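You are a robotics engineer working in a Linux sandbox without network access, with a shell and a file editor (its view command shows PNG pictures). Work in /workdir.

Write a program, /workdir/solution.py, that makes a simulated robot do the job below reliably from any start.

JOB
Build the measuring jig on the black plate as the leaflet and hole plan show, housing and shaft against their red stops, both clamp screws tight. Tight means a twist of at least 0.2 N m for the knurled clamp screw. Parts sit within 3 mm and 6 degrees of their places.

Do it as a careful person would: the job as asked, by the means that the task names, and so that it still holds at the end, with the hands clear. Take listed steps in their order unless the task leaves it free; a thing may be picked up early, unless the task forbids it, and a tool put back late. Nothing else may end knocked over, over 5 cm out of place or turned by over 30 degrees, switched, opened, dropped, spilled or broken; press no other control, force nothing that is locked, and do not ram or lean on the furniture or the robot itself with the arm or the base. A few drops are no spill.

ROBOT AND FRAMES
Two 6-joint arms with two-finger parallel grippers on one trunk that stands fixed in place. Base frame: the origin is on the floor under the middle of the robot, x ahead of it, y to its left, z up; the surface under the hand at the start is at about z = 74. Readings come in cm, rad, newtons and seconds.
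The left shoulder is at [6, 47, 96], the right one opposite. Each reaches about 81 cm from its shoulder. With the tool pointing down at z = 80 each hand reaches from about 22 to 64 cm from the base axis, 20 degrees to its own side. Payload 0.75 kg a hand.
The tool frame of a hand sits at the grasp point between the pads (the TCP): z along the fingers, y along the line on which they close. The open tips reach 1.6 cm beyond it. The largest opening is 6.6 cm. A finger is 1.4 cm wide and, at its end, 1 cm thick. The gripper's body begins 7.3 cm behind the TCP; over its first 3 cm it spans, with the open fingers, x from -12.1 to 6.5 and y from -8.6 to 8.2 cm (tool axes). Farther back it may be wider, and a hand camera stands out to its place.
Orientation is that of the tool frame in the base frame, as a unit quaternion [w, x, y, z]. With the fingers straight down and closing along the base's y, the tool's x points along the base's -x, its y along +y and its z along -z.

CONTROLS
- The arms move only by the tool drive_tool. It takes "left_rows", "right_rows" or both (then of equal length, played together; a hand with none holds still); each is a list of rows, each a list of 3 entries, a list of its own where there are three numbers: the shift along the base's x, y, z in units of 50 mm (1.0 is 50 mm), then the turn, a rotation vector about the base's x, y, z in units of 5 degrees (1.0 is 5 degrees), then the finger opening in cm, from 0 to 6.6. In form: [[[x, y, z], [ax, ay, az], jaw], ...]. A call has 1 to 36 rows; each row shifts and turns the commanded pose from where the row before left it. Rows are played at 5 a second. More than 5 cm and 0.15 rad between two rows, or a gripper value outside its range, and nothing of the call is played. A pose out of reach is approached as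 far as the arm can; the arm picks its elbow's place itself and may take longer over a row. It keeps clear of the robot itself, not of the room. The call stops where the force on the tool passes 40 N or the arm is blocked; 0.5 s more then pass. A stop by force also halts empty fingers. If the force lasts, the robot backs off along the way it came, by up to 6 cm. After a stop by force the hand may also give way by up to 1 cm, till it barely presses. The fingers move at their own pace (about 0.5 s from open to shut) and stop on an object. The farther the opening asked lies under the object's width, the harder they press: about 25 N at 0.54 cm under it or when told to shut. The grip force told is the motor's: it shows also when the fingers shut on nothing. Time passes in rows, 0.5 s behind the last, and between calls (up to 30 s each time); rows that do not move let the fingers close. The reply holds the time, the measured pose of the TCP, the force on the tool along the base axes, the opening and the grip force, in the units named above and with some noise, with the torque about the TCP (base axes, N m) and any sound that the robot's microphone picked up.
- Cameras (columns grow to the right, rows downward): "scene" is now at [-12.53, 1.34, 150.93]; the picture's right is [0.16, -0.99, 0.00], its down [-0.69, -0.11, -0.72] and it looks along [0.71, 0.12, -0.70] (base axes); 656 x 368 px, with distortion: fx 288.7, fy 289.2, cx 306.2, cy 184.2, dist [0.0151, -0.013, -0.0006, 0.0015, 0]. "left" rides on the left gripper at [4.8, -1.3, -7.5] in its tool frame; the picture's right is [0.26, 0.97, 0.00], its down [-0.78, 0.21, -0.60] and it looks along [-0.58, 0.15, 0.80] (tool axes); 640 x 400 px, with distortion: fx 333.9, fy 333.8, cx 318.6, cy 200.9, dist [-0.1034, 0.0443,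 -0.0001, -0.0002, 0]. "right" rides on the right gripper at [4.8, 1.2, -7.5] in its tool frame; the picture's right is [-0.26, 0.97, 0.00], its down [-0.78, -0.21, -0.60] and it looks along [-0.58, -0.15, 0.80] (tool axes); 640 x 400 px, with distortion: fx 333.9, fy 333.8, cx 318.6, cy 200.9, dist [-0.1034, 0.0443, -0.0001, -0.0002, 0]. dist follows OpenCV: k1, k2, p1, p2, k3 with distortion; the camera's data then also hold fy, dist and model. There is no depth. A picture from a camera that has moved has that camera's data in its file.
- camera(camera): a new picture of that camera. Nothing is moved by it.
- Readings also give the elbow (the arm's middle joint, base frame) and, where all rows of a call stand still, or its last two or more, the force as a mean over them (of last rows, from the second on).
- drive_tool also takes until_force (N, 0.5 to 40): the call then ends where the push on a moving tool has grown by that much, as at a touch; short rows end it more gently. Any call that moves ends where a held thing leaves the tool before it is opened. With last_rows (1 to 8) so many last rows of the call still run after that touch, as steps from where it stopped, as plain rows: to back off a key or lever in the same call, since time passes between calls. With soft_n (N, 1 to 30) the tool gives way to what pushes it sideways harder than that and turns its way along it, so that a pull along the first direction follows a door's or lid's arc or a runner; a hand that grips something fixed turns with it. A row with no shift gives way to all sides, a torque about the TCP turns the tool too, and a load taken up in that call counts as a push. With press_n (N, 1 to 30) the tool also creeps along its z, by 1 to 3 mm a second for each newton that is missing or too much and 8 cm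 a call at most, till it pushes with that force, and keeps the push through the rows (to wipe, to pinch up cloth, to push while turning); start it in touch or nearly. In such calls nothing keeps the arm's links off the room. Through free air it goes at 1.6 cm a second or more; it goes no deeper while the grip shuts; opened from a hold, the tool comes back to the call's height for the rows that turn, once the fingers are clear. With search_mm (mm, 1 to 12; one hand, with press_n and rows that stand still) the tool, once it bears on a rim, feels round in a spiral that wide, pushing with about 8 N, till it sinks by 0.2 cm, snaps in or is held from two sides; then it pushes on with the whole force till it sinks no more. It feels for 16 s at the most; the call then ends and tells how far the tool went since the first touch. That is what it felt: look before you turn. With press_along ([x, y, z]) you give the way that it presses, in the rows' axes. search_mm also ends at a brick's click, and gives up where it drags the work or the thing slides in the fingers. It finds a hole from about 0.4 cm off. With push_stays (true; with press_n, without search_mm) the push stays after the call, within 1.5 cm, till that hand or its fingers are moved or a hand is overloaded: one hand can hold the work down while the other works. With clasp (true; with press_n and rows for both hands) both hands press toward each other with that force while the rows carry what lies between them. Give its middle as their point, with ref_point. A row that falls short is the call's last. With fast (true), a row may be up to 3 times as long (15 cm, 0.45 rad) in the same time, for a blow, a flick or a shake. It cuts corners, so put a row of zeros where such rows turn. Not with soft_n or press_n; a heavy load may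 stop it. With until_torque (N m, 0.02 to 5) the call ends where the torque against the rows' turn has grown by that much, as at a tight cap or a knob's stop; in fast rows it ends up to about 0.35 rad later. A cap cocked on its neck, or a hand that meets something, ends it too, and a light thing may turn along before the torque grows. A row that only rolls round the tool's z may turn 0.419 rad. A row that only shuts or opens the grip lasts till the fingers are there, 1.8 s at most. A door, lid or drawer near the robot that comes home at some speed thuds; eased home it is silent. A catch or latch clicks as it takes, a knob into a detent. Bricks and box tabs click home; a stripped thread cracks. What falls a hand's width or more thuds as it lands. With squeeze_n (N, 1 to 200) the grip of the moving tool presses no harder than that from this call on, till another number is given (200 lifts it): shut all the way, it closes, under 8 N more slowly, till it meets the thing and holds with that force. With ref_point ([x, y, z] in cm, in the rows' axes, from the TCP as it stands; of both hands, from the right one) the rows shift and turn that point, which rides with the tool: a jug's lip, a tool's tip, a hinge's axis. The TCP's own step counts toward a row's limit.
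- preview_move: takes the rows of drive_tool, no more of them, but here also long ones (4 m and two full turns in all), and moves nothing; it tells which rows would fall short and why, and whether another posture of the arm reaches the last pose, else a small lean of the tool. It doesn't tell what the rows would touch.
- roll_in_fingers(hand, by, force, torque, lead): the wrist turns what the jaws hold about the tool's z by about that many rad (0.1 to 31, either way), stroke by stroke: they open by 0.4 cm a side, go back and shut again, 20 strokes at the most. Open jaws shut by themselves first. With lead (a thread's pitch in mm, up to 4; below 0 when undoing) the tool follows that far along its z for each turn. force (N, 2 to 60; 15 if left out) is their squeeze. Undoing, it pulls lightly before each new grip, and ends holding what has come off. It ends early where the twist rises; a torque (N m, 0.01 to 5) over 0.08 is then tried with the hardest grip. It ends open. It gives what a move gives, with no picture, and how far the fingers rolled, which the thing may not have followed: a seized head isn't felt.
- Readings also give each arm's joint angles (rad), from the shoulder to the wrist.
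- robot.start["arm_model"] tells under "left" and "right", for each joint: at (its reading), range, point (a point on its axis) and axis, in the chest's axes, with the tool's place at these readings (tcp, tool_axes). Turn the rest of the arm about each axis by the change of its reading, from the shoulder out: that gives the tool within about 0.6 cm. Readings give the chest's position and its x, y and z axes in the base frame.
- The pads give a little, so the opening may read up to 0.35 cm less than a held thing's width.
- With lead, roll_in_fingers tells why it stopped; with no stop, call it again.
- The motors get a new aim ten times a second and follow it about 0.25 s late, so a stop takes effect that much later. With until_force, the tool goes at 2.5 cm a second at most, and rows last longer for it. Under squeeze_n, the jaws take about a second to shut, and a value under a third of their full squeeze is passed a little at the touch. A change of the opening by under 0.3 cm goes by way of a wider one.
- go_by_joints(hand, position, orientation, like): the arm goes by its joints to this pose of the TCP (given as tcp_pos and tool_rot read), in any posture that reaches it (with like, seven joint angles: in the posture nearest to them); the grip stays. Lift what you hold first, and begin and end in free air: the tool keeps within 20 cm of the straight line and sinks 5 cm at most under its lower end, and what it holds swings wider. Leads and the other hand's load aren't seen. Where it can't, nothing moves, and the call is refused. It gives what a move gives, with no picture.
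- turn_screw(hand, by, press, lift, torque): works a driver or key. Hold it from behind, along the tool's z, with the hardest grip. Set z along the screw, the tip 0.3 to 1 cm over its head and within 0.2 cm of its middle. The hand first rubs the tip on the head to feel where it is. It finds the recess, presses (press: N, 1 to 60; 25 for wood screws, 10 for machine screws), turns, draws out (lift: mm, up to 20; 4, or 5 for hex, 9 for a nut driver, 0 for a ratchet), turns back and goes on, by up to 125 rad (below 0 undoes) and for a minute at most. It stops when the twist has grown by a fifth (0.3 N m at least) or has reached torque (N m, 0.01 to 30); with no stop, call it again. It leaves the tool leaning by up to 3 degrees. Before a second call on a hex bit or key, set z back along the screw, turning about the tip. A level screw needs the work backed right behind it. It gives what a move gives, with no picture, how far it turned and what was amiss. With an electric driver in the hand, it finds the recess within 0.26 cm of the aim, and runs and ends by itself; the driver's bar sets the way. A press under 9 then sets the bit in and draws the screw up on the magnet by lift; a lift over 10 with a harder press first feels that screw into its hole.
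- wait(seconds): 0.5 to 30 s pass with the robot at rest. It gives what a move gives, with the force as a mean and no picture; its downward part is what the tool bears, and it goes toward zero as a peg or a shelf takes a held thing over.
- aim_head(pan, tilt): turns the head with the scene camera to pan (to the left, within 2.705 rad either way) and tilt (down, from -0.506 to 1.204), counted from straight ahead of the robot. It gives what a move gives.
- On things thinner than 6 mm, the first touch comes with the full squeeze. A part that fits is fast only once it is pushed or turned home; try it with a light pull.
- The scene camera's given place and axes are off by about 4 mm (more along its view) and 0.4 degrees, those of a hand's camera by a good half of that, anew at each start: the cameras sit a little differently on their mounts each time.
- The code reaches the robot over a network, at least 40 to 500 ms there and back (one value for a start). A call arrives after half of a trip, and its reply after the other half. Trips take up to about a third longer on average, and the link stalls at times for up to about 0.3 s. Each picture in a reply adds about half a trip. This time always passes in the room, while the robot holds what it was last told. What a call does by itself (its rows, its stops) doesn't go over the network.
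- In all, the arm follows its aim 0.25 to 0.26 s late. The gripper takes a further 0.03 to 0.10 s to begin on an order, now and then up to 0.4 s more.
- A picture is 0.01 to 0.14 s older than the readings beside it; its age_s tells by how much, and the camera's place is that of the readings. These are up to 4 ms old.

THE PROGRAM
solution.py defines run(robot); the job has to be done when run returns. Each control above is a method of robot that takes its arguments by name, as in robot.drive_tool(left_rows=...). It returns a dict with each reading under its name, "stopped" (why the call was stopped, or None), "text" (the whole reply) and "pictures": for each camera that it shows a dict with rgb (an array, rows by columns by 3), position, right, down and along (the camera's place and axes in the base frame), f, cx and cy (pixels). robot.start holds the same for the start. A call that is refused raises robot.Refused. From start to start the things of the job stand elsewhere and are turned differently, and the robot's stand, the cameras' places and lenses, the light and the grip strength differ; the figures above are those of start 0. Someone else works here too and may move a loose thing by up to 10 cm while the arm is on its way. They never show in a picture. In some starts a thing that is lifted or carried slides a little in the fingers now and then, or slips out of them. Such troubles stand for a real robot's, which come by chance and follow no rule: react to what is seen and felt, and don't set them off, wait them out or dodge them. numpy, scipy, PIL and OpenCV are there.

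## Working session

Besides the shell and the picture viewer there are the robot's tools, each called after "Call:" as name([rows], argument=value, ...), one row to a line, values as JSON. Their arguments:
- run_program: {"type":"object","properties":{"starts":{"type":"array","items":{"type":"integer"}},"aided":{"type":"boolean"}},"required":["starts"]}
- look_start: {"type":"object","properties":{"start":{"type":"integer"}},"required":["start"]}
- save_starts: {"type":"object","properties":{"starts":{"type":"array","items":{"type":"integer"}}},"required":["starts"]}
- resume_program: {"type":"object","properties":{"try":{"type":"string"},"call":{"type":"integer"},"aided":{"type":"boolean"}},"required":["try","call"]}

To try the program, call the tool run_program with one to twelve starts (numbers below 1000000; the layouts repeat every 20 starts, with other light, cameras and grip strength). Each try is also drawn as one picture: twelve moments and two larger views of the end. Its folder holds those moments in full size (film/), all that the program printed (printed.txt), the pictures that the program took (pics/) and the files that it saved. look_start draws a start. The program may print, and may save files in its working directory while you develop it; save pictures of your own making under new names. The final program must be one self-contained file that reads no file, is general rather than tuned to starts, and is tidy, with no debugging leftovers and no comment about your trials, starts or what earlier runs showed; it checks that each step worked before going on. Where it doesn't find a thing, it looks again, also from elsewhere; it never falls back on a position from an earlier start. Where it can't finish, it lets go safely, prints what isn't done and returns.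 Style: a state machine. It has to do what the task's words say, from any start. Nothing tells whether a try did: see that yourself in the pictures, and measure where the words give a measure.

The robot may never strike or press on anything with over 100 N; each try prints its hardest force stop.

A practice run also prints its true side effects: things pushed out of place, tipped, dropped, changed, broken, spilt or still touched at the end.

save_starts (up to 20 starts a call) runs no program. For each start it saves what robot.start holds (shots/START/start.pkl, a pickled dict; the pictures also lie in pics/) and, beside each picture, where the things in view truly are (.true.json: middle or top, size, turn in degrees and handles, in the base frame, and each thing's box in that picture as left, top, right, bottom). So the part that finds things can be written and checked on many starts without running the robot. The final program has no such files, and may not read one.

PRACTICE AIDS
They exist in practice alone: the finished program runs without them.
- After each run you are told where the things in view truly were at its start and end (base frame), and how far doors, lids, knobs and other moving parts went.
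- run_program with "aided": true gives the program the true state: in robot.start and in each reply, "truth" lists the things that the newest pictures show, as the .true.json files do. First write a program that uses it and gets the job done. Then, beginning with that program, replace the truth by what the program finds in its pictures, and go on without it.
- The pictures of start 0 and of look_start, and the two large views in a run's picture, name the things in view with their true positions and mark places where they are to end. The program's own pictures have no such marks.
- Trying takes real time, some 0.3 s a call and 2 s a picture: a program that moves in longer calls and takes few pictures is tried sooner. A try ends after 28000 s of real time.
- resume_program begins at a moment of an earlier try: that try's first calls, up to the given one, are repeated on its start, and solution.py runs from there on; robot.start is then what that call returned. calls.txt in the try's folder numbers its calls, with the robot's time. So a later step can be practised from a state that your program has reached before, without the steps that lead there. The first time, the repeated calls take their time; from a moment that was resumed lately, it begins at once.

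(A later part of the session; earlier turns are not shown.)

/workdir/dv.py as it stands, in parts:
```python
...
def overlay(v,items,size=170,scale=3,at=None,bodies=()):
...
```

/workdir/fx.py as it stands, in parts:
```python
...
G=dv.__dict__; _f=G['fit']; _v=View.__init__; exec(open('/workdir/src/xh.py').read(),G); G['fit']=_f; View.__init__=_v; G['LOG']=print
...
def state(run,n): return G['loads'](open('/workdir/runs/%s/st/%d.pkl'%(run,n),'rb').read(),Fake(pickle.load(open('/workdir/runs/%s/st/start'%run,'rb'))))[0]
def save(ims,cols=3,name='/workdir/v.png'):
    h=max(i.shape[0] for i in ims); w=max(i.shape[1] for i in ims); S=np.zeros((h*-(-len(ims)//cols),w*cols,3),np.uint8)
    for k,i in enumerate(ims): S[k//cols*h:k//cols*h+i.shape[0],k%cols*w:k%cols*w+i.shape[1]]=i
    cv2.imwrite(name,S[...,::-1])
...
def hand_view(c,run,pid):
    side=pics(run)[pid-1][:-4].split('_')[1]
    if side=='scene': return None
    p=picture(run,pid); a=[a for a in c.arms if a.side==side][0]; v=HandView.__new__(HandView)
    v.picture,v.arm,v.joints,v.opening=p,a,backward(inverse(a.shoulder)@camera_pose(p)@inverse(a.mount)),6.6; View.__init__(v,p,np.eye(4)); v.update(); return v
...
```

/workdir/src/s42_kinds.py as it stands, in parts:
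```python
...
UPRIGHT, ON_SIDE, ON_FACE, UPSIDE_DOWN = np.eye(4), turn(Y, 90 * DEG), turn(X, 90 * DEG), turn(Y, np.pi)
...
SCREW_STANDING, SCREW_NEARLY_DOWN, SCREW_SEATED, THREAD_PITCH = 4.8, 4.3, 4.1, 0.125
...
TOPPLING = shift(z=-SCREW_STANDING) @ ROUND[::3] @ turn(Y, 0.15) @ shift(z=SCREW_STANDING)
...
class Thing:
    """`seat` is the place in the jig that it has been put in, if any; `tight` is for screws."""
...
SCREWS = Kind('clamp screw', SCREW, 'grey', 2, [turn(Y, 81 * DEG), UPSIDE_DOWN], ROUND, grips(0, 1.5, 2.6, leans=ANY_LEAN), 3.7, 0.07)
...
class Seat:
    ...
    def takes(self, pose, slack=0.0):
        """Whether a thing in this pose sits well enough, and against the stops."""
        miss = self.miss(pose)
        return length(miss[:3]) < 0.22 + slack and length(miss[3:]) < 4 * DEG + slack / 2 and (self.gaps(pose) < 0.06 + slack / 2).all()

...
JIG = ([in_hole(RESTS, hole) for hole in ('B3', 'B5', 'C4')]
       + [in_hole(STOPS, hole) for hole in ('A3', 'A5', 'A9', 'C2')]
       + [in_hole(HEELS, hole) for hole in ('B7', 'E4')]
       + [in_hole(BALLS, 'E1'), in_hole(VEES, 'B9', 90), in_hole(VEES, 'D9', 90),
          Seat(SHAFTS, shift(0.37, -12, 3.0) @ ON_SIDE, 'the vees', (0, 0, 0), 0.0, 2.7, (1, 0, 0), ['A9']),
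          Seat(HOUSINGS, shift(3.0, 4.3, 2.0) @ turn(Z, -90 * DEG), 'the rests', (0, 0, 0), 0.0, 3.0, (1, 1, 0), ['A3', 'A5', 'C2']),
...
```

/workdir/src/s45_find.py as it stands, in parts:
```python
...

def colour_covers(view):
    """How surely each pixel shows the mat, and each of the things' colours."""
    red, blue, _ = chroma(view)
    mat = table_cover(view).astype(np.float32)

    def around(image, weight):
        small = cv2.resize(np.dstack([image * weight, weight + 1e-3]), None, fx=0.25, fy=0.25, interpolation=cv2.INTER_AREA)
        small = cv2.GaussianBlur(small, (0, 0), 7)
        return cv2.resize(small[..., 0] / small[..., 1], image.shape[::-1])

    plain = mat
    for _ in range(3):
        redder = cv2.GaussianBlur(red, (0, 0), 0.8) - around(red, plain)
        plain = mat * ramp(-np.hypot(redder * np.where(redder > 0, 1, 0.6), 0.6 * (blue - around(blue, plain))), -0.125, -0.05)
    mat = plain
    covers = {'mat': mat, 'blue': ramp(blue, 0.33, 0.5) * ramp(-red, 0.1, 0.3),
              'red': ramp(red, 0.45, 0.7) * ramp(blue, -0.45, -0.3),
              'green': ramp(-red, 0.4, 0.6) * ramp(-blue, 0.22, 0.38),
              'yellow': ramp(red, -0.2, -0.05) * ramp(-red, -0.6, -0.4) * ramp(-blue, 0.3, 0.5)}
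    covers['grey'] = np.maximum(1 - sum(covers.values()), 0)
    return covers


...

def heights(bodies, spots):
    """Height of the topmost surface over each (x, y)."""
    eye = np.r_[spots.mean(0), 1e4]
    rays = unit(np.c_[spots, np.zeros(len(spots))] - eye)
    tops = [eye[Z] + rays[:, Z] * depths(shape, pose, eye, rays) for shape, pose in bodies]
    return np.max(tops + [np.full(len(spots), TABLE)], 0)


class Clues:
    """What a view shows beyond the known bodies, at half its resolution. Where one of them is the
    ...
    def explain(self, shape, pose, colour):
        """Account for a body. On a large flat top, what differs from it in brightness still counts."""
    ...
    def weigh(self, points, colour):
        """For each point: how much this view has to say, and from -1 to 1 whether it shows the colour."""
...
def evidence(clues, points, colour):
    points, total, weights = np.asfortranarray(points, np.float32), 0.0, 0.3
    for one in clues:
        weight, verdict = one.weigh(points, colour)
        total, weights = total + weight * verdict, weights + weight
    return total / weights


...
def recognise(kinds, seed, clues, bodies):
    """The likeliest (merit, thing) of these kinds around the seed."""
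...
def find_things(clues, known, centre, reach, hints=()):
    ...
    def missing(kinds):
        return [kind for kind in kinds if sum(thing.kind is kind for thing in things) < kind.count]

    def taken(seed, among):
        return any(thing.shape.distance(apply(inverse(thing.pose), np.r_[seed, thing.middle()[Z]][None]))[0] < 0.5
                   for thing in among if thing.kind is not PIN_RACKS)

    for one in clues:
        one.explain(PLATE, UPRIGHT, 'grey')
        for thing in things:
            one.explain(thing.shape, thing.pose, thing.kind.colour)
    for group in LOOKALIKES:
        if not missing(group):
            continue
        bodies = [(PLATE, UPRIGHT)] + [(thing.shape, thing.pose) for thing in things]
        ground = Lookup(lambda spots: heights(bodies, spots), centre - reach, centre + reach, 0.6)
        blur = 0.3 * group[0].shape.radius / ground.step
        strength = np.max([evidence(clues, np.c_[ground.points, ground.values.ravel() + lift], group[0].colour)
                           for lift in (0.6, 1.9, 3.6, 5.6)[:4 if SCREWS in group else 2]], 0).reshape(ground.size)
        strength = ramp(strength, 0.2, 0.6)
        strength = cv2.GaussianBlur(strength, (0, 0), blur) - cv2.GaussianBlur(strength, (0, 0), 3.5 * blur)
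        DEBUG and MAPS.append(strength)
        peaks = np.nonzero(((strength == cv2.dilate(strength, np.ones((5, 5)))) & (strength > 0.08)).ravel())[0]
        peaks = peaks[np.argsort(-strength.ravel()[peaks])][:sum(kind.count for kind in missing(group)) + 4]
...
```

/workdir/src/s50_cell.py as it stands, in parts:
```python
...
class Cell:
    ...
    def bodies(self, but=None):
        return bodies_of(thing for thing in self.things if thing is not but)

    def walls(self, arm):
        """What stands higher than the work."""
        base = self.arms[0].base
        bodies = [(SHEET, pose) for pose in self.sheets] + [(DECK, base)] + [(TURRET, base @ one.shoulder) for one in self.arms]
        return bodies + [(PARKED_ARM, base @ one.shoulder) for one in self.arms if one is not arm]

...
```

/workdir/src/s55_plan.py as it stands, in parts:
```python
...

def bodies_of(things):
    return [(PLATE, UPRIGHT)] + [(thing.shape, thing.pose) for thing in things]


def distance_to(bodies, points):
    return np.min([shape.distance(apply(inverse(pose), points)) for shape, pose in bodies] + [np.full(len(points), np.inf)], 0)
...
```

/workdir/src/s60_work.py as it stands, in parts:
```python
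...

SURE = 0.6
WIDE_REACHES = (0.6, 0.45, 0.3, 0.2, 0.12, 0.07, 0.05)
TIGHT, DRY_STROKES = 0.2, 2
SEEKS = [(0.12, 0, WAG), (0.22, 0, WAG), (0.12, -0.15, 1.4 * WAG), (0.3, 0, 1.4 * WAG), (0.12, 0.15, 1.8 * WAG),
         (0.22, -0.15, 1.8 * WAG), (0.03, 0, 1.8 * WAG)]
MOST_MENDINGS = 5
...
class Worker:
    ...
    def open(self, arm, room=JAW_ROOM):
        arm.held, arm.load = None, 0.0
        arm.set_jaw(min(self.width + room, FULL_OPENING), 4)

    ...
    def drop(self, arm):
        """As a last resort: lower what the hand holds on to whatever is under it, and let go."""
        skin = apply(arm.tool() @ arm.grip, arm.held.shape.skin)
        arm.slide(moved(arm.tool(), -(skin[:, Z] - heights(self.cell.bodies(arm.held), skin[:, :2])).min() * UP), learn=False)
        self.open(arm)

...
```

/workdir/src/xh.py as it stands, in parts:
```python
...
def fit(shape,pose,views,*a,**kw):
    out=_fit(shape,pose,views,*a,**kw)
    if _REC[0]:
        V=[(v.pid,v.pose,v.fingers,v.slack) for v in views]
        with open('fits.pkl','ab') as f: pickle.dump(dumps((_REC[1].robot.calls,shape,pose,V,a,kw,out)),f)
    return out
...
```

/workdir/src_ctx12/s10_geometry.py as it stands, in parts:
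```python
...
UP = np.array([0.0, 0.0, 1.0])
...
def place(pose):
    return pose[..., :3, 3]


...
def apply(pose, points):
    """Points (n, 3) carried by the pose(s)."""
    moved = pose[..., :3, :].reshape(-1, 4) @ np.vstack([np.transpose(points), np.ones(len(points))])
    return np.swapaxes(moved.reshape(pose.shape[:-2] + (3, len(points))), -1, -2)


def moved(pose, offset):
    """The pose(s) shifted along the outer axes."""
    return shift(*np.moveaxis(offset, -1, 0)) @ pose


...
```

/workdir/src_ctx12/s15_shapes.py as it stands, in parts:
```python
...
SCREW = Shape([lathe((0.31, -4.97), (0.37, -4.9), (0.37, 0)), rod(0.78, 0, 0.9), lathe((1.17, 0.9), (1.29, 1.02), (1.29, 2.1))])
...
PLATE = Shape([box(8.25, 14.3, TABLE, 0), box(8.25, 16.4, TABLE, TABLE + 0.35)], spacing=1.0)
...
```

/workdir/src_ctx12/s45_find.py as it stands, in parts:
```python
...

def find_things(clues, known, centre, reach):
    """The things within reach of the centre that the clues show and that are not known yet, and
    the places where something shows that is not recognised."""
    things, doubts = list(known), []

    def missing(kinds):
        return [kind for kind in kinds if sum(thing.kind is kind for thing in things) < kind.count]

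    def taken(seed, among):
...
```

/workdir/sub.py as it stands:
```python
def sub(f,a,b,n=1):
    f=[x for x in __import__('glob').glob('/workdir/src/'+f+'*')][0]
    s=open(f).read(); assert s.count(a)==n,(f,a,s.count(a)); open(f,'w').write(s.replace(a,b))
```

```bash
cd /workdir; cat > a.py <<'EOF'
from fx import *
import time
np.set_printoptions(precision=2,suppress=True,linewidth=200)
ims=[]
for r,call,pid,n in (('019_start31',1076,167,1076),('019_start30',1802,248,1802)):
    job=state(r,n); c=job.cell
    th=c.lost or [t for t in c.things if t.kind is SCREWS and t.seat is None][0]
    if th in c.things: c.things.remove(th)
    G['DEBUG']=True
    c.views=[v for v in (hand_view(c,r,k) for k in range(pid+1,pid+3)) if v]
    clues=[Clues(v,c.seen_mat,c.walls(v.arm)) for v in c.views]
    for one in clues:
        one.explain(PLATE,UPRIGHT,'grey')
        for t in c.things: one.explain(t.shape,t.pose,t.kind.colour)
    print(recognise([SCREWS],np.array([-3.,3]),clues,c.bodies()))
    seat=JIG[-1]
    for p in [seat.pose]+list(seat.pose@TOPPLING):
        o=fit(SCREW,p,c.views,(.4,.4,.15,.08,.08,.3),c.bodies(),np.geomspace(.6,.2,4)); print(place(o[0]),o[0][:3,2],'%.2f %.1f'%o[1:], evidence(clues,apply(p,SCREWS.filling),'grey').mean())
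    ims+=[overlay(v,c.bodies()[1:]+[(SCREW,seat.pose)],150,3) for v in c.views]
save(ims,2)
EOF
timeout 500 python3 -u a.py; grep -n "def overlay" -A14 *.py | head -30
```

```text
       clamp screw [-3.  3.] 0.39 0.41 21 [-4.46  1.54  2.47] [ 0.52 -0.12  0.85] 0
       clamp screw [-3.  3.] 0.37 0.28 29 [-4.02  1.13  2.63] [-0.48  0.71  0.53] 0
       clamp screw [-3.  3.] 0.34 0.32 19 [-1.57  1.35  1.24] [-0.6  -0.8  -0.05] 0
       clamp screw [-3.  3.] 0.34 0.33 27 [-2.73  1.5   1.78] [-0.47 -0.81 -0.34] 0
       clamp screw [-3.  3.] 0.34 0.24 16 [-2.38  0.6   0.8 ] [-0.12  0.03  0.99] 0
       clamp screw [-3.  3.] 0.33 0.26 37 [-2.66  0.34  2.54] [ 0.01  0.05 -1.  ] 0
       clamp screw [-3.  3.] 0.33 0.32 42 [-5.92  2.02  5.02] [-1.   -0.01  0.06] 0
       clamp screw [-3.  3.] 0.31 0.29 32 [-3.36 -0.13  1.04] [-1.    0.    0.04] 0
       clamp screw [-3.  3.] 0.30 0.32 32 [-5.88  0.71  4.08] [-0.97 -0.    0.25] 0
       clamp screw [-3.  3.] 0.25 0.28 36 [-6.37  2.28  5.08] [-0.94  0.27  0.2 ] 0
       clamp screw [-3.  3.] 0.39 0.35 23 [-4.46  1.54  2.5 ] [ 0.51 -0.12  0.85] 1
(np.float64(0.4079354082094176), <dv.Thing object at 0x7f29b5a87530>)
[-2.63  3.21  4.78] [ 0.06 -0.01  1.  ] 0.46 33.3 0.014497908690141344
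[-2.52  3.    4.55] [ 0.1  -0.07  0.99] 0.46 32.6 -0.07904455643687966
[-2.6   3.44  4.43] [0.08 0.04 1.  ] 0.47 32.2 -0.04301160433404027
[-2.92  4.11  4.8 ] [-0.01  0.2   0.98] 0.78 34.7 0.017457088032082055
[-3.33  3.66  4.75] [-0.1   0.09  0.99] 0.43 32.9 0.09362949058948314
[-3.66  3.04  4.7 ] [-0.09  0.06  0.99] 0.37 32.0 0.15225520029748493
[-3.5   2.49  4.85] [-0.09 -0.13  0.99] 0.43 34.3 0.16021722130517915
[-2.98  2.61  4.9 ] [ 0.01 -0.12  0.99] 0.44 35.5 0.15457773478574932
[-2.54  2.99  4.55] [ 0.09 -0.07  0.99] 0.47 32.4 0.03148098684759275
       clamp screw [-3.  3.] 0.57 0.23 26 [-3.4   5.13  1.39] [-0.98  0.03  0.21] 0
       clamp screw [-3.  3.] 0.54 0.33 22 [-2.61  4.81  3.47] [ 0.2  -0.39  0.9 ] 0
       clamp screw [-3.  3.] 0.54 0.33 19 [-3.24  5.02  2.98] [-0.06  0.06  1.  ] 0
       clamp screw [-3.  3.] 0.51 0.28 44 [-3.45  4.27  5.45] [ 0.65 -0.59 -0.48] 0
       clamp screw [-3.  3.] 0.51 0.22 32 [-3.07  6.15  5.36] [-0.03  0.91 -0.41] 0
       clamp screw [-3.  3.] 0.50 0.23 31 [-2.35  5.52  2.15] [ 0.02 -0.13 -0.99] 0
       clamp screw [-3.  3.] 0.47 0.34 23 [-2.09  4.79  3.76] [-0.1   0.77  0.63] 0
       clamp screw [-3.  3.] 0.46 0.29 28 [-3.38  3.34  4.57] [-0.18  0.13  0.98] 0
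       clamp screw [-3.  3.] 0.46 0.33 26 [-3.21  3.43  4.55] [-0.21 -0.04  0.98] 0
       clamp screw [-3.  3.] 0.44 0.19 38 [-2.2   5.65  4.39] [-0.96  0.01  0.27] 0
(0.0, None)
[-3.01  2.36  4.84] [-0.01 -0.01  1.  ] 0.80 25.8 0.39434323881534034
[-2.8   2.56  5.01] [ 0.06 -0.09  0.99] 0.36 26.2 0.24649329848910834
[-2.67  2.77  5.01] [0.09 0.14 0.99] 0.28 31.2 0.3759929528511024
[-3.22  3.44  4.54] [-0.02  0.21  0.98] 0.33 26.3 0.5271206537488446
[-3.38  3.37  4.56] [-0.03  0.22  0.98] 0.30 27.7 0.5302458980006078
[-3.37  2.66  5.02] [-0.03 -0.1   0.99] 0.29 26.1 0.3894987505998827
[-3.02  2.36  4.84] [-0.01 -0.01  1.  ] 0.77 27.3 0.27211159072963115
[-3.02  2.38  4.83] [-0.01 -0.02  1.  ] 0.78 25.4 0.25845572627164426
[-3.02  2.4   4.83] [-0.01 -0.02  1.  ] 0.80 24.8 0.16814976142720994
dv.py:6:def overlay(v,items,size=170,scale=3,at=None,bodies=()):
dv.py-7-    at=apply(items[0][1],items[0][0].centre[None]) if at is None else np.array([at],float); c=np.clip(v.pixels(at)[0],0,v.size).round()
dv.py-8-    M=np.array([[scale,0,size*scale/2-c[0]*scale],[0,scale,size*scale/2-c[1]*scale]],float)
dv.py-9-    im=cv2.warpAffine(v.rgb,M,(int(size*scale),int(size*scale)),flags=cv2.INTER_CUBIC)
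dv.py-10-    for shape,pose in items:
dv.py-11-        e=Edges(v,shape,pose,bodies)
dv.py-12-        for p,o in zip(v.pixels(apply(pose,e.points)),e.outline):
dv.py-13-            u=M@np.r_[p,1]; cv2.circle(im,(int(u[0]*16),int(u[1]*16)),14,(255,0,255) if o else (255,255,0),-1,cv2.LINE_AA,4)
dv.py-14-    return im[::-1,::-1]
dv.py-15-def rect(v,z,xr,yr,ppc=30,step=1):
dv.py-16-    xs=np.arange(xr[1],xr[0],-1/ppc); ys=np.arange(yr[1],yr[0],-1/ppc)
dv.py-17-    px=v.pixels(grid(xs,ys,[z])).reshape(len(xs),len(ys),2); im=sample(v.rgb,px)*v.inside(px)[...,None]; im=np.ascontiguousarray(im,np.uint8)
dv.py-18-    for a in np.arange(np.ceil(xr[0]),xr[1],step):
dv.py-19-        for b in np.arange(np.ceil(yr[0]),yr[1],step):
dv.py-20-            cv2.drawMarker(im,(int((yr[1]-b)*ppc),int((xr[1]-a)*ppc)),(255,0,0) if a%5==0 and b%5==0 else (255,0,255),cv2.MARKER_CROSS,7 if a%5==0 and b%5==0 else 3)
```

```bash
cd /workdir; cp src_ctx12/s45_find.py src/s45_find.py; cp src_ctx12/s50_cell.py src/s50_cell.py; python3 - <<'EOF'
from sub import sub
sub('s45','''def find_things(clues, known, centre, reach):''','''def standing_screw(seat, clues, bodies):
    """The screw that stands or leans in this thread, or None. Its edges have to show it, for its
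    colour is that of the jig."""
    says = [one.weigh(place(seat.pose)[None] + UP, 'grey')[0][0] for one in clues]
    views = [clues[k].view for k in np.argsort(says)[-3:]]
    starts = [*moved(seat.pose, np.outer([0, -0.35, -0.7], UP)), *seat.pose @ TOPPLING]
    pose, support, extent = max((fit(SCREW, start, views, (0.4, 0.4, 0.15, 0.08, 0.08, 0.3), bodies, WIDE_REACHES) for start in starts),
                                key=lambda one: one[1] * one[2] / (one[2] + 3))
    if support * extent / (extent + 3) > SURE:
        screw = Thing(SCREWS, pose)
        screw.seat = seat if seat.takes(moved(pose, (SCREW_STANDING - pose[Z, 3]) * UP)) else None
        return screw


def find_things(clues, known, centre, reach):''')
sub('s45','''        for thing in things:
            one.explain(thing.shape, thing.pose, thing.kind.colour)
    for group''','''        for thing in things:
            one.explain(thing.shape, thing.pose, thing.kind.colour)
    for seat in JIG:
        if seat.kind in missing([SCREWS]) and not taken(place(seat.pose)[:2], [thing for thing in things if thing.kind is SCREWS]):
            things += filter(None, [standing_screw(seat, clues, bodies_of(things))])
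    for group''')
sub('s45','''        bodies = [(PLATE, UPRIGHT)] + [(thing.shape, thing.pose) for thing in things]
''','''        bodies = bodies_of(things)
''')
sub('s55','''def bodies_of(things):
    return [(PLATE, UPRIGHT)] + [(thing.shape, thing.pose) for thing in things]


''','')
sub('s45','''def heights(bodies, spots):''','''def bodies_of(things):
    return [(PLATE, UPRIGHT)] + [(thing.shape, thing.pose) for thing in things]


def heights(bodies, spots):''')
sub('s60','''SURE = 0.6
WIDE_REACHES = (0.6, 0.45, 0.3, 0.2, 0.12, 0.07, 0.05)
''','')
sub('s45','''def colour_covers(view):''','''SURE = 0.6
WIDE_REACHES = (0.6, 0.45, 0.3, 0.2, 0.12, 0.07, 0.05)


def colour_covers(view):''')
EOF
cat > a.py <<'EOF'
from fx import *
import time
np.set_printoptions(precision=2,suppress=True,linewidth=200)
def test(r,n,pids,drop):
    job=state(r,n); c=job.cell
    c.things=[t for t in c.things if not drop(t)]
    c.views=[v for v in (hand_view(c,r,k) for k in pids) if v]
    clues=[Clues(v,c.seen_mat,c.walls(v.arm)) for v in c.views]
    t=time.time(); found,doubts=find_things(clues,c.things,np.array([-3.,3]),18.)
    print(r,n,[(t.kind.name,place(t.pose),t.pose[:3,2],t.seat and t.seat.name) for t in found],time.time()-t)
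test('019_start31',1076,(168,169),lambda t:0)
test('019_start30',1802,(249,250),lambda t:t.kind is SCREWS and t.seat is None)
test('019_start37',1541,(199,200,201),lambda t:t.kind is SCREWS)
test('019_start37',1150,(173,174,175),lambda t:t.kind is SCREWS)
test('019_start37',745,(139,140,141),lambda t:t.kind is SCREWS)
test('019_start37',612,(118,119,120),lambda t:t.kind is SCREWS)
EOF
timeout 500 python3 -u a.py; grep -n "def moved" -A6 src/s10_geometry.py
```

```text
019_start31 1076 [('clamp screw', array([-2.91,  4.09,  4.8 ]), array([-0.01,  0.2 ,  0.98]), None)] 0.3114950656890869
019_start30 1802 [('clamp screw', array([-3.01,  2.37,  4.84]), array([-0.02, -0.02,  1.  ]), None)] 0.29720592498779297
019_start37 1541 [('clamp screw', array([ 3.06, -3.  ,  4.14]), array([-0.04, -0.02,  1.  ]), 'B6'), ('clamp screw', array([-3.02,  3.  ,  4.12]), array([ 0.01, -0.02,  1.  ]), 'D4')] 0.7747445106506348
019_start37 1150 [('clamp screw', array([ 3.02, -2.99,  4.14]), array([-0.02, -0.01,  1.  ]), 'B6'), ('clamp screw', array([-3.  ,  3.05,  4.8 ]), array([ 0.01, -0.02,  1.  ]), 'D4')] 0.7895641326904297
019_start37 745 [] 2.2437217235565186
019_start37 612 [] 2.258233070373535
70:def moved(pose, offset):
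71-    """The pose(s) shifted along the outer axes."""
72-    return shift(*np.moveaxis(offset, -1, 0)) @ pose
73-
74-
75-def nudged(pose, step):
76-    """The pose shifted by step[:3] and turned about its own origin by step[3:], in outer axes."""
```

```bash
cd /workdir; cat > a.py <<'EOF'
import glob,re,numpy as np,collections
D=collections.defaultdict(list)
for f in sorted(glob.glob('runs/01[3-9]_start*/log.txt')):
    on=False
    for l in open(f):
        if l.startswith('[fetch'): kind=l.split('cpu')[1].split('[')[0].split(None,1)[1].strip(); seat=l.split('>')[1].split()[0:2]
        if l.startswith('['): on=l.startswith('[put'); call=l.split()[2]; done=False
        if on and not done and l.strip().startswith(('locate','confirm')):
            g=np.array(re.findall(r'\[([^\]]*)\]',l)[1 if 'locate' in l else 0].split(),float); done=True
            D[kind,'mat' if 'mat' in seat else 'jig'].append((round(float(np.hypot(*g[:2])),1),f[6:-8]+':'+call))
for k,v in sorted(D.items()):
    v.sort(reverse=True); print(k,len(v),'median',v[len(v)//2][0],v[:7])
EOF
python3 a.py
```

```text
('clamp screw', 'jig') 84 median 0.2 [(3.8, '19_start30:1783'), (1.5, '19_start31:1055'), (1.3, '15_start16:408'), (1.2, '19_start37:1128'), (1.2, '19_start25:1190'), (1.2, '15_start16:368'), (1.1, '15_start16:448')]
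('clamp screw', 'mat') 29 median 2.0 [(5.7, '19_start39:154'), (4.6, '17_start15:1116'), (3.9, '17_start13:1013'), (3.4, '18_start35:1197'), (3.0, '18_start33:856'), (3.0, '16_start5:1687'), (3.0, '16_start14:1103')]
('heel post', 'jig') 92 median 0.1 [(0.7, '16_start8:209'), (0.2, '17_start7:335'), (0.2, '17_start4:332'), (0.2, '17_start3:352'), (0.2, '16_start1:434'), (0.2, '16_start14:386'), (0.1, '19_start80:404')]
('heel post', 'mat') 2 median 1.1 [(1.9, '19_start25:454'), (1.1, '16_start5:360')]
('housing', 'jig') 65 median 1.6 [(4.7, '14_start0:546'), (4.3, '14_start0:357'), (4.3, '14_start0:323'), (4.2, '16_start16:837'), (3.9, '14_start17:524'), (3.8, '14_start0:517'), (3.8, '14_start0:458')]
('housing', 'mat') 7 median 0.9 [(2.8, '17_start15:728'), (1.6, '16_start16:773'), (1.4, '17_start6:754'), (0.9, '16_start11:868'), (0.8, '16_start16:1306'), (0.8, '16_start16:1015'), (0.6, '17_start13:609')]
('reference ball', 'jig') 44 median 0.1 [(0.2, '19_start26:574'), (0.2, '18_start27:464'), (0.2, '18_start23:468'), (0.1, '19_start49:446'), (0.1, '19_start48:442'), (0.1, '19_start39:688'), (0.1, '19_start37:428')]
('reference ball', 'mat') 3 median 1.4 [(4.7, '19_start30:129'), (1.4, '17_start10:545'), (0.8, '18_start10:615')]
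('rest post', 'jig') 149 median 0.1 [(0.4, '17_start2:186'), (0.1, '19_start80:179'), (0.1, '19_start80:114'), (0.1, '19_start49:194'), (0.1, '19_start49:163'), (0.1, '19_start49:116'), (0.1, '19_start48:150')]
('rest post', 'mat') 18 median 1.9 [(6.3, '18_start29:211'), (5.7, '14_start17:394'), (3.3, '18_start38:259'), (3.1, '18_start35:207'), (2.8, '18_start12:288'), (2.4, '18_start38:128'), (2.2, '17_start2:247')]
('shaft', 'jig') 47 median 1.3 [(4.9, '17_start17:553'), (3.1, '17_start15:550'), (2.9, '16_start5:1410'), (2.9, '16_start5:1269'), (2.8, '17_start9:534'), (2.7, '16_start5:714'), (2.6, '16_start5:831')]
('shaft', 'mat') 6 median 1.4 [(1.7, '16_start5:986'), (1.7, '16_start5:635'), (1.5, '16_start5:1336'), (1.4, '16_start5:1448'), (1.3, '16_start5:754'), (1.2, '16_start5:1186')]
('stop pin', 'jig') 201 median 0.1 [(2.3, '18_start2:413'), (1.7, '17_start2:428'), (1.3, '18_start26:333'), (1.1, '19_start39:479'), (0.9, '19_start26:364'), (0.7, '17_start6:330'), (0.6, '19_start22:443')]
('strap', 'jig') 82 median 0.8 [(1.6, '16_start14:779'), (1.5, '19_start26:981'), (1.5, '18_start26:857'), (1.4, '18_start23:905'), (1.4, '17_start7:667'), (1.3, '19_start49:796'), (1.3, '18_start35:800')]
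('strap', 'mat') 34 median 1.2 [(5.1, '19_start34:299'), (4.9, '19_start39:208'), (2.7, '19_start34:953'), (2.7, '17_start3:640'), (2.6, '18_start27:764'), (2.5, '17_start13:741'), (2.4, '19_start24:725')]
('vee block', 'jig') 118 median 0.1 [(5.1, '18_start21:594'), (2.1, '18_start27:498'), (1.9, '19_start30:614'), (1.7, '18_start2:647'), (1.5, '18_start38:559'), (1.5, '18_start12:614'), (1.4, '19_start49:478')]
('vee block', 'mat') 8 median 0.9 [(6.8, '18_start2:134'), (1.7, '19_start22:134'), (1.4, '16_start1:152'), (0.9, '19_start22:761'), (0.9, '18_start27:577'), (0.8, '18_start2:722'), (0.7, '18_start21:137')]
```

```bash
cd /workdir; cat src/s10_geometry.py src/s15_shapes.py
```

```text
"""Builds the measuring jig on the hole plate with two soft arms and three cameras.

Lengths are in cm and angles in rad. Poses are 4x4 matrices, often stacked along leading axes.
The world frame is the plate's: origin in the middle of its top face, x away from the robot,
y to the left and z up.
"""
import collections
import contextlib
import itertools

import cv2
import numpy as np
from scipy.optimize import least_squares
from scipy.spatial import ConvexHull
from scipy.spatial.transform import Rotation

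X, Y, Z = 0, 1, 2
DEG = np.pi / 180
UP = np.array([0.0, 0.0, 1.0])


# ---------------------------------------------------------------------------------------------
# Geometry
# ---------------------------------------------------------------------------------------------

def turn(axis, angle):
    """Pose(s) that turn about one coordinate axis."""
    angle = np.asarray(angle, float)
    i, j = (axis + 1) % 3, (axis + 2) % 3
    out = np.zeros(angle.shape + (4, 4))
    out[..., axis, axis] = out[..., 3, 3] = 1
    out[..., i, i] = out[..., j, j] = np.cos(angle)
    out[..., j, i] = np.sin(angle)
    out[..., i, j] = -np.sin(angle)
    return out


def shift(x=0.0, y=0.0, z=0.0):
    """Pose(s) that only shift."""
    offset = np.stack(np.broadcast_arrays(x, y, z), -1)
    out = np.tile(np.eye(4), offset.shape[:-1] + (1, 1))
    out[..., :3, 3] = offset
    return out


def pose_from(rotation, position):
    out = shift(*position)
    out[:3, :3] = rotation
    return out


def place(pose):
    return pose[..., :3, 3]


def inverse(pose):
    out = np.zeros_like(pose)
    out[..., :3, :3] = np.swapaxes(pose[..., :3, :3], -1, -2)
    out[..., :3, 3] = -(out[..., :3, :3] @ pose[..., :3, 3:])[..., 0]
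    out[..., 3, 3] = 1
    return out


def apply(pose, points):
    """Points (n, 3) carried by the pose(s)."""
    moved = pose[..., :3, :].reshape(-1, 4) @ np.vstack([np.transpose(points), np.ones(len(points))])
    return np.swapaxes(moved.reshape(pose.shape[:-2] + (3, len(points))), -1, -2)


def moved(pose, offset):
    """The pose(s) shifted along the outer axes."""
    return shift(*np.moveaxis(offset, -1, 0)) @ pose


def nudged(pose, step):
    """The pose shifted by step[:3] and turned about its own origin by step[3:], in outer axes."""
    rotation = Rotation.from_rotvec(step[3:]).as_matrix()
    return pose_from(rotation @ pose[:3, :3], place(pose) + step[:3])


def gap(start, end):
    """The step for which nudged(start, step) is end."""
    rotation = end[..., :3, :3] @ np.swapaxes(start[..., :3, :3], -1, -2)
    return np.concatenate([place(end) - place(start), Rotation.from_matrix(rotation).as_rotvec()], -1)


def length(vectors):
    return np.sqrt(np.einsum('...i,...i', vectors, vectors))


def unit(vectors):
    return vectors / np.maximum(length(vectors), 1e-9)[..., None]


def first(items):
    return items[0]


def batches(items, size):
    return np.array_split(items, len(items) // size + 1)


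def grid(*axes):
    """All combinations of the given values, one to a row."""
    return np.stack(np.meshgrid(*axes, indexing='ij'), -1).reshape(-1, len(axes)).astype(float)


class Lookup:
    """A function of space, worked out once on a lattice."""

    def __init__(self, function, low, high, step):
        axes = [np.arange(a, b + step, step) for a, b in zip(low, high)]
        self.low, self.step, self.size = np.array(low), step, np.array([len(axis) for axis in axes])
        self.points = grid(*axes)
        self.values = function(self.points).reshape(self.size)

    def __call__(self, points):
        cells = [(points[..., axis] / self.step + (0.5 - low / self.step)).astype(int) for axis, low in enumerate(self.low)]
        return self.values.ravel()[np.ravel_multi_index(cells, self.size, mode='clip')]


# ---------------------------------------------------------------------------------------------
# Kinematics, in the frame of a shoulder. Joints: waist, upper arm from the vertical, bend of
# the elbow, roll of the forearm, pitch of the wrist, spin of the hand.
# ---------------------------------------------------------------------------------------------

UPPER_ARM, FOREARM, HAND = 30.594, 30.0, 19.97
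ELBOW_CRANK = 0.1974
JOINT_LOW = np.array([-2.2, -1.2, 0.25, -2.0, 0.25, -2.98])
JOINT_HIGH = np.array([2.2, 1.41, 2.7, 2.0, 2.13, 2.98])
FLANGE = turn(Y, np.pi / 2)


def links(joints):
    """Poses of elbow, wrist and tool."""
    waist, upper, bend, roll, pitch, spin = np.moveaxis(joints, -1, 0)
    elbow = turn(Z, waist) @ turn(Y, upper) @ shift(z=UPPER_ARM) @ turn(Y, bend - np.pi / 2)
    wrist = elbow @ shift(x=FOREARM) @ turn(X, roll)
    return elbow, wrist, wrist @ turn(Y, pitch) @ turn(X, spin) @ FLANGE @ shift(z=HAND)


def forward(joints):
    return links(joints)[2]


def backward(tool):
    """Joints for the tool pose(s); beyond the reach the elbow comes out straight."""
    wrist = place(tool) - HAND * tool[..., :3, Z]
    waist = np.arctan2(wrist[..., Y], wrist[..., X])
    span = np.clip(length(wrist), 1.0, UPPER_ARM + FOREARM)
    bend = np.arccos(np.clip((span ** 2 - UPPER_ARM ** 2 - FOREARM ** 2) / (2 * UPPER_ARM * FOREARM), -1, 1))
    upper = (np.arctan2(length(wrist[..., :2]), wrist[..., Z])
             - np.arctan2(FOREARM * np.sin(bend), UPPER_ARM + FOREARM * np.cos(bend)))
    rest = turn(Y, np.pi / 2 - upper - bend) @ turn(Z, -waist) @ tool @ FLANGE.T
    return np.stack([waist, upper, bend, np.arctan2(rest[..., 1, 0], -rest[..., 2, 0]),
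                     np.arccos(np.clip(rest[..., 0, 0], -1, 1)), np.arctan2(rest[..., 0, 1], rest[..., 0, 2])], -1)


def weight_torques(joints, load=0.0):
    """Rough torque (N m) of the arm's weight and of a load (kg) about each joint."""
    elbow, wrist, tool = links(joints)
    torques = np.zeros(np.shape(joints))
    weights = [(place(elbow) / 2, 0.8, 1), ((place(elbow) + place(wrist)) / 2, 0.75, 2),
               ((place(wrist) + place(tool)) / 2, 0.8, 4), (place(tool), load, 4)]
    axes = [(1, elbow[..., :3, Y], 0.0), (2, elbow[..., :3, Y], place(elbow)),
            (3, wrist[..., :3, X], place(wrist)), (4, wrist[..., :3, Y], place(wrist))]
    for (centre, mass, last), (joint, axis, pivot) in itertools.product(weights, axes):
        if joint <= last:
            lever = centre - pivot
            torques[..., joint] += 0.0981 * mass * (lever[..., X] * axis[..., Y] - lever[..., Y] * axis[..., X])
    return torques


# ---------------------------------------------------------------------------------------------
# Shapes, each a union of convex pieces
# ---------------------------------------------------------------------------------------------

def circle(radius, z=0.0, x=0.0, y=0.0, count=24):
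    angles = (np.arange(count) + 0.5) * 2 * np.pi / count
    return np.c_[x + radius * np.cos(angles), y + radius * np.sin(angles), np.full(count, z)]


def lathe(*profile):
    """Corners of a turned piece, given as (radius, z) pairs."""
    return np.vstack([circle(radius, z) for radius, z in profile])


def rod(radius, bottom, top, chamfer=0.0):
    return lathe((radius - chamfer, bottom), (radius, bottom + chamfer), (radius, top - chamfer), (radius - chamfer, top))


def sphere(radius, z):
    heights = np.linspace(-1, 1, 202)[1:-1]
    angles, widths = np.arange(200) * np.pi * (3 - 5 ** 0.5), np.sqrt(1 - heights ** 2)
    return np.c_[widths * np.cos(angles), widths * np.sin(angles), heights] * radius * 1.012 + [0, 0, z]


def prism(outline, axis, low, high):
    return np.vstack([np.insert(np.array(outline, float), axis, end, axis=1) for end in (low, high)])


class Shape:
    """`marks` are (radius, z, x, y, facing) of the rims of holes, which show but are no obstacle."""

    def __init__(self, pieces, marks=(), spacing=0.25):
        self.corners = np.vstack(pieces)
        self.centre = (self.corners.min(0) + self.corners.max(0)) / 2
        self.radius = length(self.corners - self.centre).max()
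        hulls = [ConvexHull(piece) for piece in pieces]
        self.planes = [np.unique(hull.equations.round(6), axis=0) for hull in hulls]
        rows = []
        for hull, own in zip(hulls, self.planes):
            found = np.vstack([self.along_edge(*hull.points[np.delete(hull.simplices[face], k)],
                                               *hull.equations[[face, other], :3], spacing)
                               for (face, k), other in np.ndenumerate(hull.neighbors)
                               if face < other and hull.equations[face, :3] @ hull.equations[other, :3] < 0.9999])
            for planes in self.planes:
                if planes is not own:
                    found = found[(found[:, :3] @ planes[:, :3].T + planes[:, 3]).max(1) > 0.01]
            rows.append(found)
        self.skin = np.vstack([self.corners] + [found[:, :3] for found in rows])
        self.skin = self.skin[np.unique((self.skin / spacing).round(), axis=0, return_index=True)[1]]
        for radius, z, x, y, facing in marks:
            rim = circle(radius, z, x, y, 16)
            rows += [self.along_edge(a, b, [0, 0, facing], [0, 0, facing], spacing) for a, b in zip(rim, np.roll(rim, 1, 0))]
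        rows = np.vstack(rows)
        self.points, self.tangents, self.first, self.second = np.split(rows[:, :12], 4, axis=1)
        self.lengths = rows[:, 12]
        bend = (self.first * self.second).sum(1)
        self.sharp = (bend < 0.82) | (bend > 0.99999)

    @staticmethod
    def along_edge(start, end, first, second, spacing):
        count = int(length(end - start) / spacing) + 1
        points = start + (np.arange(count)[:, None] + 0.5) / count * (end - start)
        return np.c_[points, np.tile(np.r_[unit(end - start), first, second, length(end - start) / count], (count, 1))]

    def distance(self, points):
        """Distance to the shape, negative inside; a little short off its corners."""
        return np.concatenate([np.min([(planes[:, :3] @ some.T + planes[:, 3:]).max(0) for planes in self.planes], axis=0)
                               for some in batches(points, 4000)])

    def entry(self, eye, rays, grow=0.0):
        """How far along each ray the shape, grown by a margin, begins; infinite for a miss."""
        nearest = np.full(len(rays), np.inf)
        for planes in self.planes:
            outside = planes[:, :3] @ eye + planes[:, 3] - grow + 1e-9
            rates = (planes[:, :3] / -outside[:, None]) @ rays.T
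            enters = rates[outside > 0].min(0, initial=1e6)
            hit = enters > rates[outside < 0].max(0, initial=1e-9)
            nearest[hit] = np.minimum(nearest[hit], 1 / enters[hit])
        return nearest

    def edges(self, eye):
        """Indices of the edge points that show from here, the directions across them, and which of
        them lie on the outline, where that direction points outward."""
        sight = self.points - eye
        first, second = (sight * self.first).sum(1) < 0, (sight * self.second).sum(1) < 0
        index = np.nonzero((first != second) | (first & self.sharp))[0]
        index = index[self.entry(eye, sight[index], -0.015) > 1 - 0.03 / length(sight[index])]
        across = unit(np.cross(self.tangents[index], sight[index]))
        across *= np.where((across * (self.first + self.second)[index]).sum(1) < 0, -1, 1)[:, None]
        return index, across, np.isinf(self.entry(eye, sight[index] + 0.06 * across))


def box(half_x, half_y, bottom, top):
    return grid([-half_x, half_x], [-half_y, half_y], [bottom, top])


# Parts that go into a hole have their origin where the spigot begins, and z up.
SPIGOT = lathe((0.32, -1.2), (0.39, -1.05), (0.39, 0))
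REST = Shape([SPIGOT, rod(0.9, 0, 2.0, 0.07)])
STOP = Shape([SPIGOT, lathe((0.59, 0), (0.59, 4.25), (0.42, 4.42))])
HEEL = Shape([SPIGOT, rod(0.79, 0, 3.19), lathe((0.3, 3.19), (0.3, 3.68), (0.2, 3.8))])
BALL = Shape([SPIGOT, lathe((0.9, 0), (0.9, 1.4), (0.29, 1.8)), rod(0.29, 1.8, 3.6), sphere(1.0, 4.42)])
VEE = Shape([SPIGOT] + [prism([(0, 0), (side * 1.4, 0), (side * 1.4, 3.0), (side * 1.13, 3.0), (0, 1.87)], Y, -0.7, 0.7)
                        for side in (-1, 1)])
HOUSING = Shape([grid([-4.1, 6.7], [-4.2, 2.4], [0, 1.2]), rod(1.75, 1.2, 2.8)], [(1.07, 2.8, 0, 0, 1)], 0.4)
SHAFT = Shape([rod(0.8, -5.03, 5.03), rod(1.2, -1.3, 1.3)], spacing=0.35)
STRAP = Shape([prism([(x, side * y) for x, y in ((-3.8, 0.6), (-2.65, 0.9), (3.8, 0.9)) for side in (-1, 1)], Z, 0, 1)],
              [(radius, z, x, 0, 2 * z - 1) for radius, x in ((0.45, 0), (0.35, 3)) for z in (0, 1)], 0.3)
SCREW = Shape([lathe((0.31, -4.97), (0.37, -4.9), (0.37, 0)), rod(0.78, 0, 0.9), lathe((1.17, 0.9), (1.29, 1.02), (1.29, 2.1))])

# What stays where it is. The plate's origin is on its top, that of the others on the table.
TABLE = -2.0
PLATE = Shape([box(8.25, 14.3, TABLE, 0), box(8.25, 16.4, TABLE, TABLE + 0.35)], spacing=1.0)
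PIN_RACK = Shape([box(10.65, 7.6, 0, 2.1), box(10.65, 9.0, 0, 0.4)], spacing=0.8)
SCREW_RACK = Shape([box(1.5, 5.05, 0, 3.75), box(1.5, 6.6, 0, 0.4)], spacing=0.5)
CRADLE = Shape([box(6.2, 2.2, 0, 0.25)] + [box(0.45, 0.3, 0.25, 1.55) + at for at in grid([-3.8, 3.8], [-1.15, 1.15], [0])],
               spacing=0.5)
SHEET = Shape([prism([(0, 0), (14.85, 25.9), (15.5, 25.9), (19, 0)], Y, -21, 21)], spacing=3.0)

# The robot's own deck (base frame); the foot of an arm and a parked arm (frame of its shoulder).
DECK = Shape([grid([-45, 18.5], [-68, 68], [76, 83.3])], spacing=10.0)
TURRET = Shape([rod(9.5, -13, 4)], spacing=5.0)
PARKED_ARM = Shape([grid([-10, 37], [-10, 10], [-4, 36])], spacing=10.0)

# The finger on the tool's +y side with the gripper shut, and the rest of the hand.
FINGER_PIECES = [np.vstack([grid([-0.25, 0.75], [0.03, 0.28], [1.8]), grid([-2.6, 2.35], [0.6, 3.0], [-5.3]),
                            grid([-2.9, 2.65], [1.2], [-5.3])]),
                 np.vstack([grid([-2.3, 2.2], [0.8, 2.7], [-4.2]), grid([-2.9, 2.85], [0.6, 3.0], [-5.3]),
                            grid([-2.4, 2.4], [0.6, 4.0], [-7.3])])]
FINGERS = {side: Shape([piece * [1, side, 1] for piece in FINGER_PIECES], spacing=0.5) for side in (-1, 1)}


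def finger_bodies(tool, opening):
    return [(shape, tool @ shift(y=side * opening / 2)) for side, shape in FINGERS.items()]


def hull_points(corners, spacing):
    """Points all over the faces of a convex piece, about `spacing` apart."""
    hull, points = ConvexHull(corners), []
    for a, b, c in hull.points[hull.simplices]:
        shares = grid(*[np.linspace(0, 1, int(2 * max(length(b - a), length(c - a)) / spacing) + 2)] * 2)
        points.append(a + shares[shares.sum(1) < 1.001] @ [b - a, c - a])
    points = np.vstack([hull.points[hull.vertices]] + points)
    first = np.unique((points / spacing).round(), axis=0, return_index=True)[1]
    return points[np.union1d(first, np.arange(len(hull.vertices)))]


FINGER_END = grid([-0.25, 0.75], [0.92], [1.15])
FINGER_POINTS = np.vstack([hull_points(np.vstack([FINGER_PIECES[0], FINGER_END]), 0.7), hull_points(FINGER_PIECES[1], 1.5)])
PALM_POINTS = np.vstack([hull_points(grid(*sides), spacing) for *sides, spacing in (
    ([-2.7, 2.2], [-8.6, 8.6], [-10, -7.3], 1.6), ([2.2, 6.5], [-2.9, 2.9], [-10.3, -7.3], 1.5),
    ([-12.1, -6.5], [-2.4, 2.4], [-14.3, -9.7], 2.0), ([-6.5, 2.5], [-3.5, 3.5], [-23, -10], 3.5))])


def hand_points(opening):
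    """Points on the hand in the tool frame, and the room (cm) that each needs around it."""
    finger = FINGER_POINTS + [0, opening / 2, 0]
    points = np.vstack([finger, finger * [1, -1, 1], PALM_POINTS])
    return points, np.interp(points[:, Z], [-10, -5, 1.8], [0.9, 0.35, 0.1])


def clearance(poses, points, needs, bodies, floor=TABLE, enough=1.0):
    """For each pose: how much more room than they need its points have, up to `enough`."""
    if len(poses) > 300:
        return np.concatenate([clearance(some, points, needs, bodies, floor, enough) for some in batches(poses, 300)])
    world, needs = apply(poses, points), np.broadcast_to(needs, len(points))
    room = np.minimum(world[..., Z] - floor - needs, enough)
    for shape, pose in bodies:
        corners = apply(pose, shape.corners)
        low, high = corners.min(0) - enough - 1, corners.max(0) + enough + 1
        i, j = np.nonzero((world[..., Z] < high[Z]) & (world[..., Y] > low[Y]) & (world[..., Y] < high[Y]))
        near = (world[i, j, X] > low[X]) & (world[i, j, X] < high[X])
        i, j = i[near], j[near]
        room[i, j] = np.minimum(room[i, j], shape.distance(apply(inverse(pose), world[i, j])) - needs[j])
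    return room.min(-1)
```

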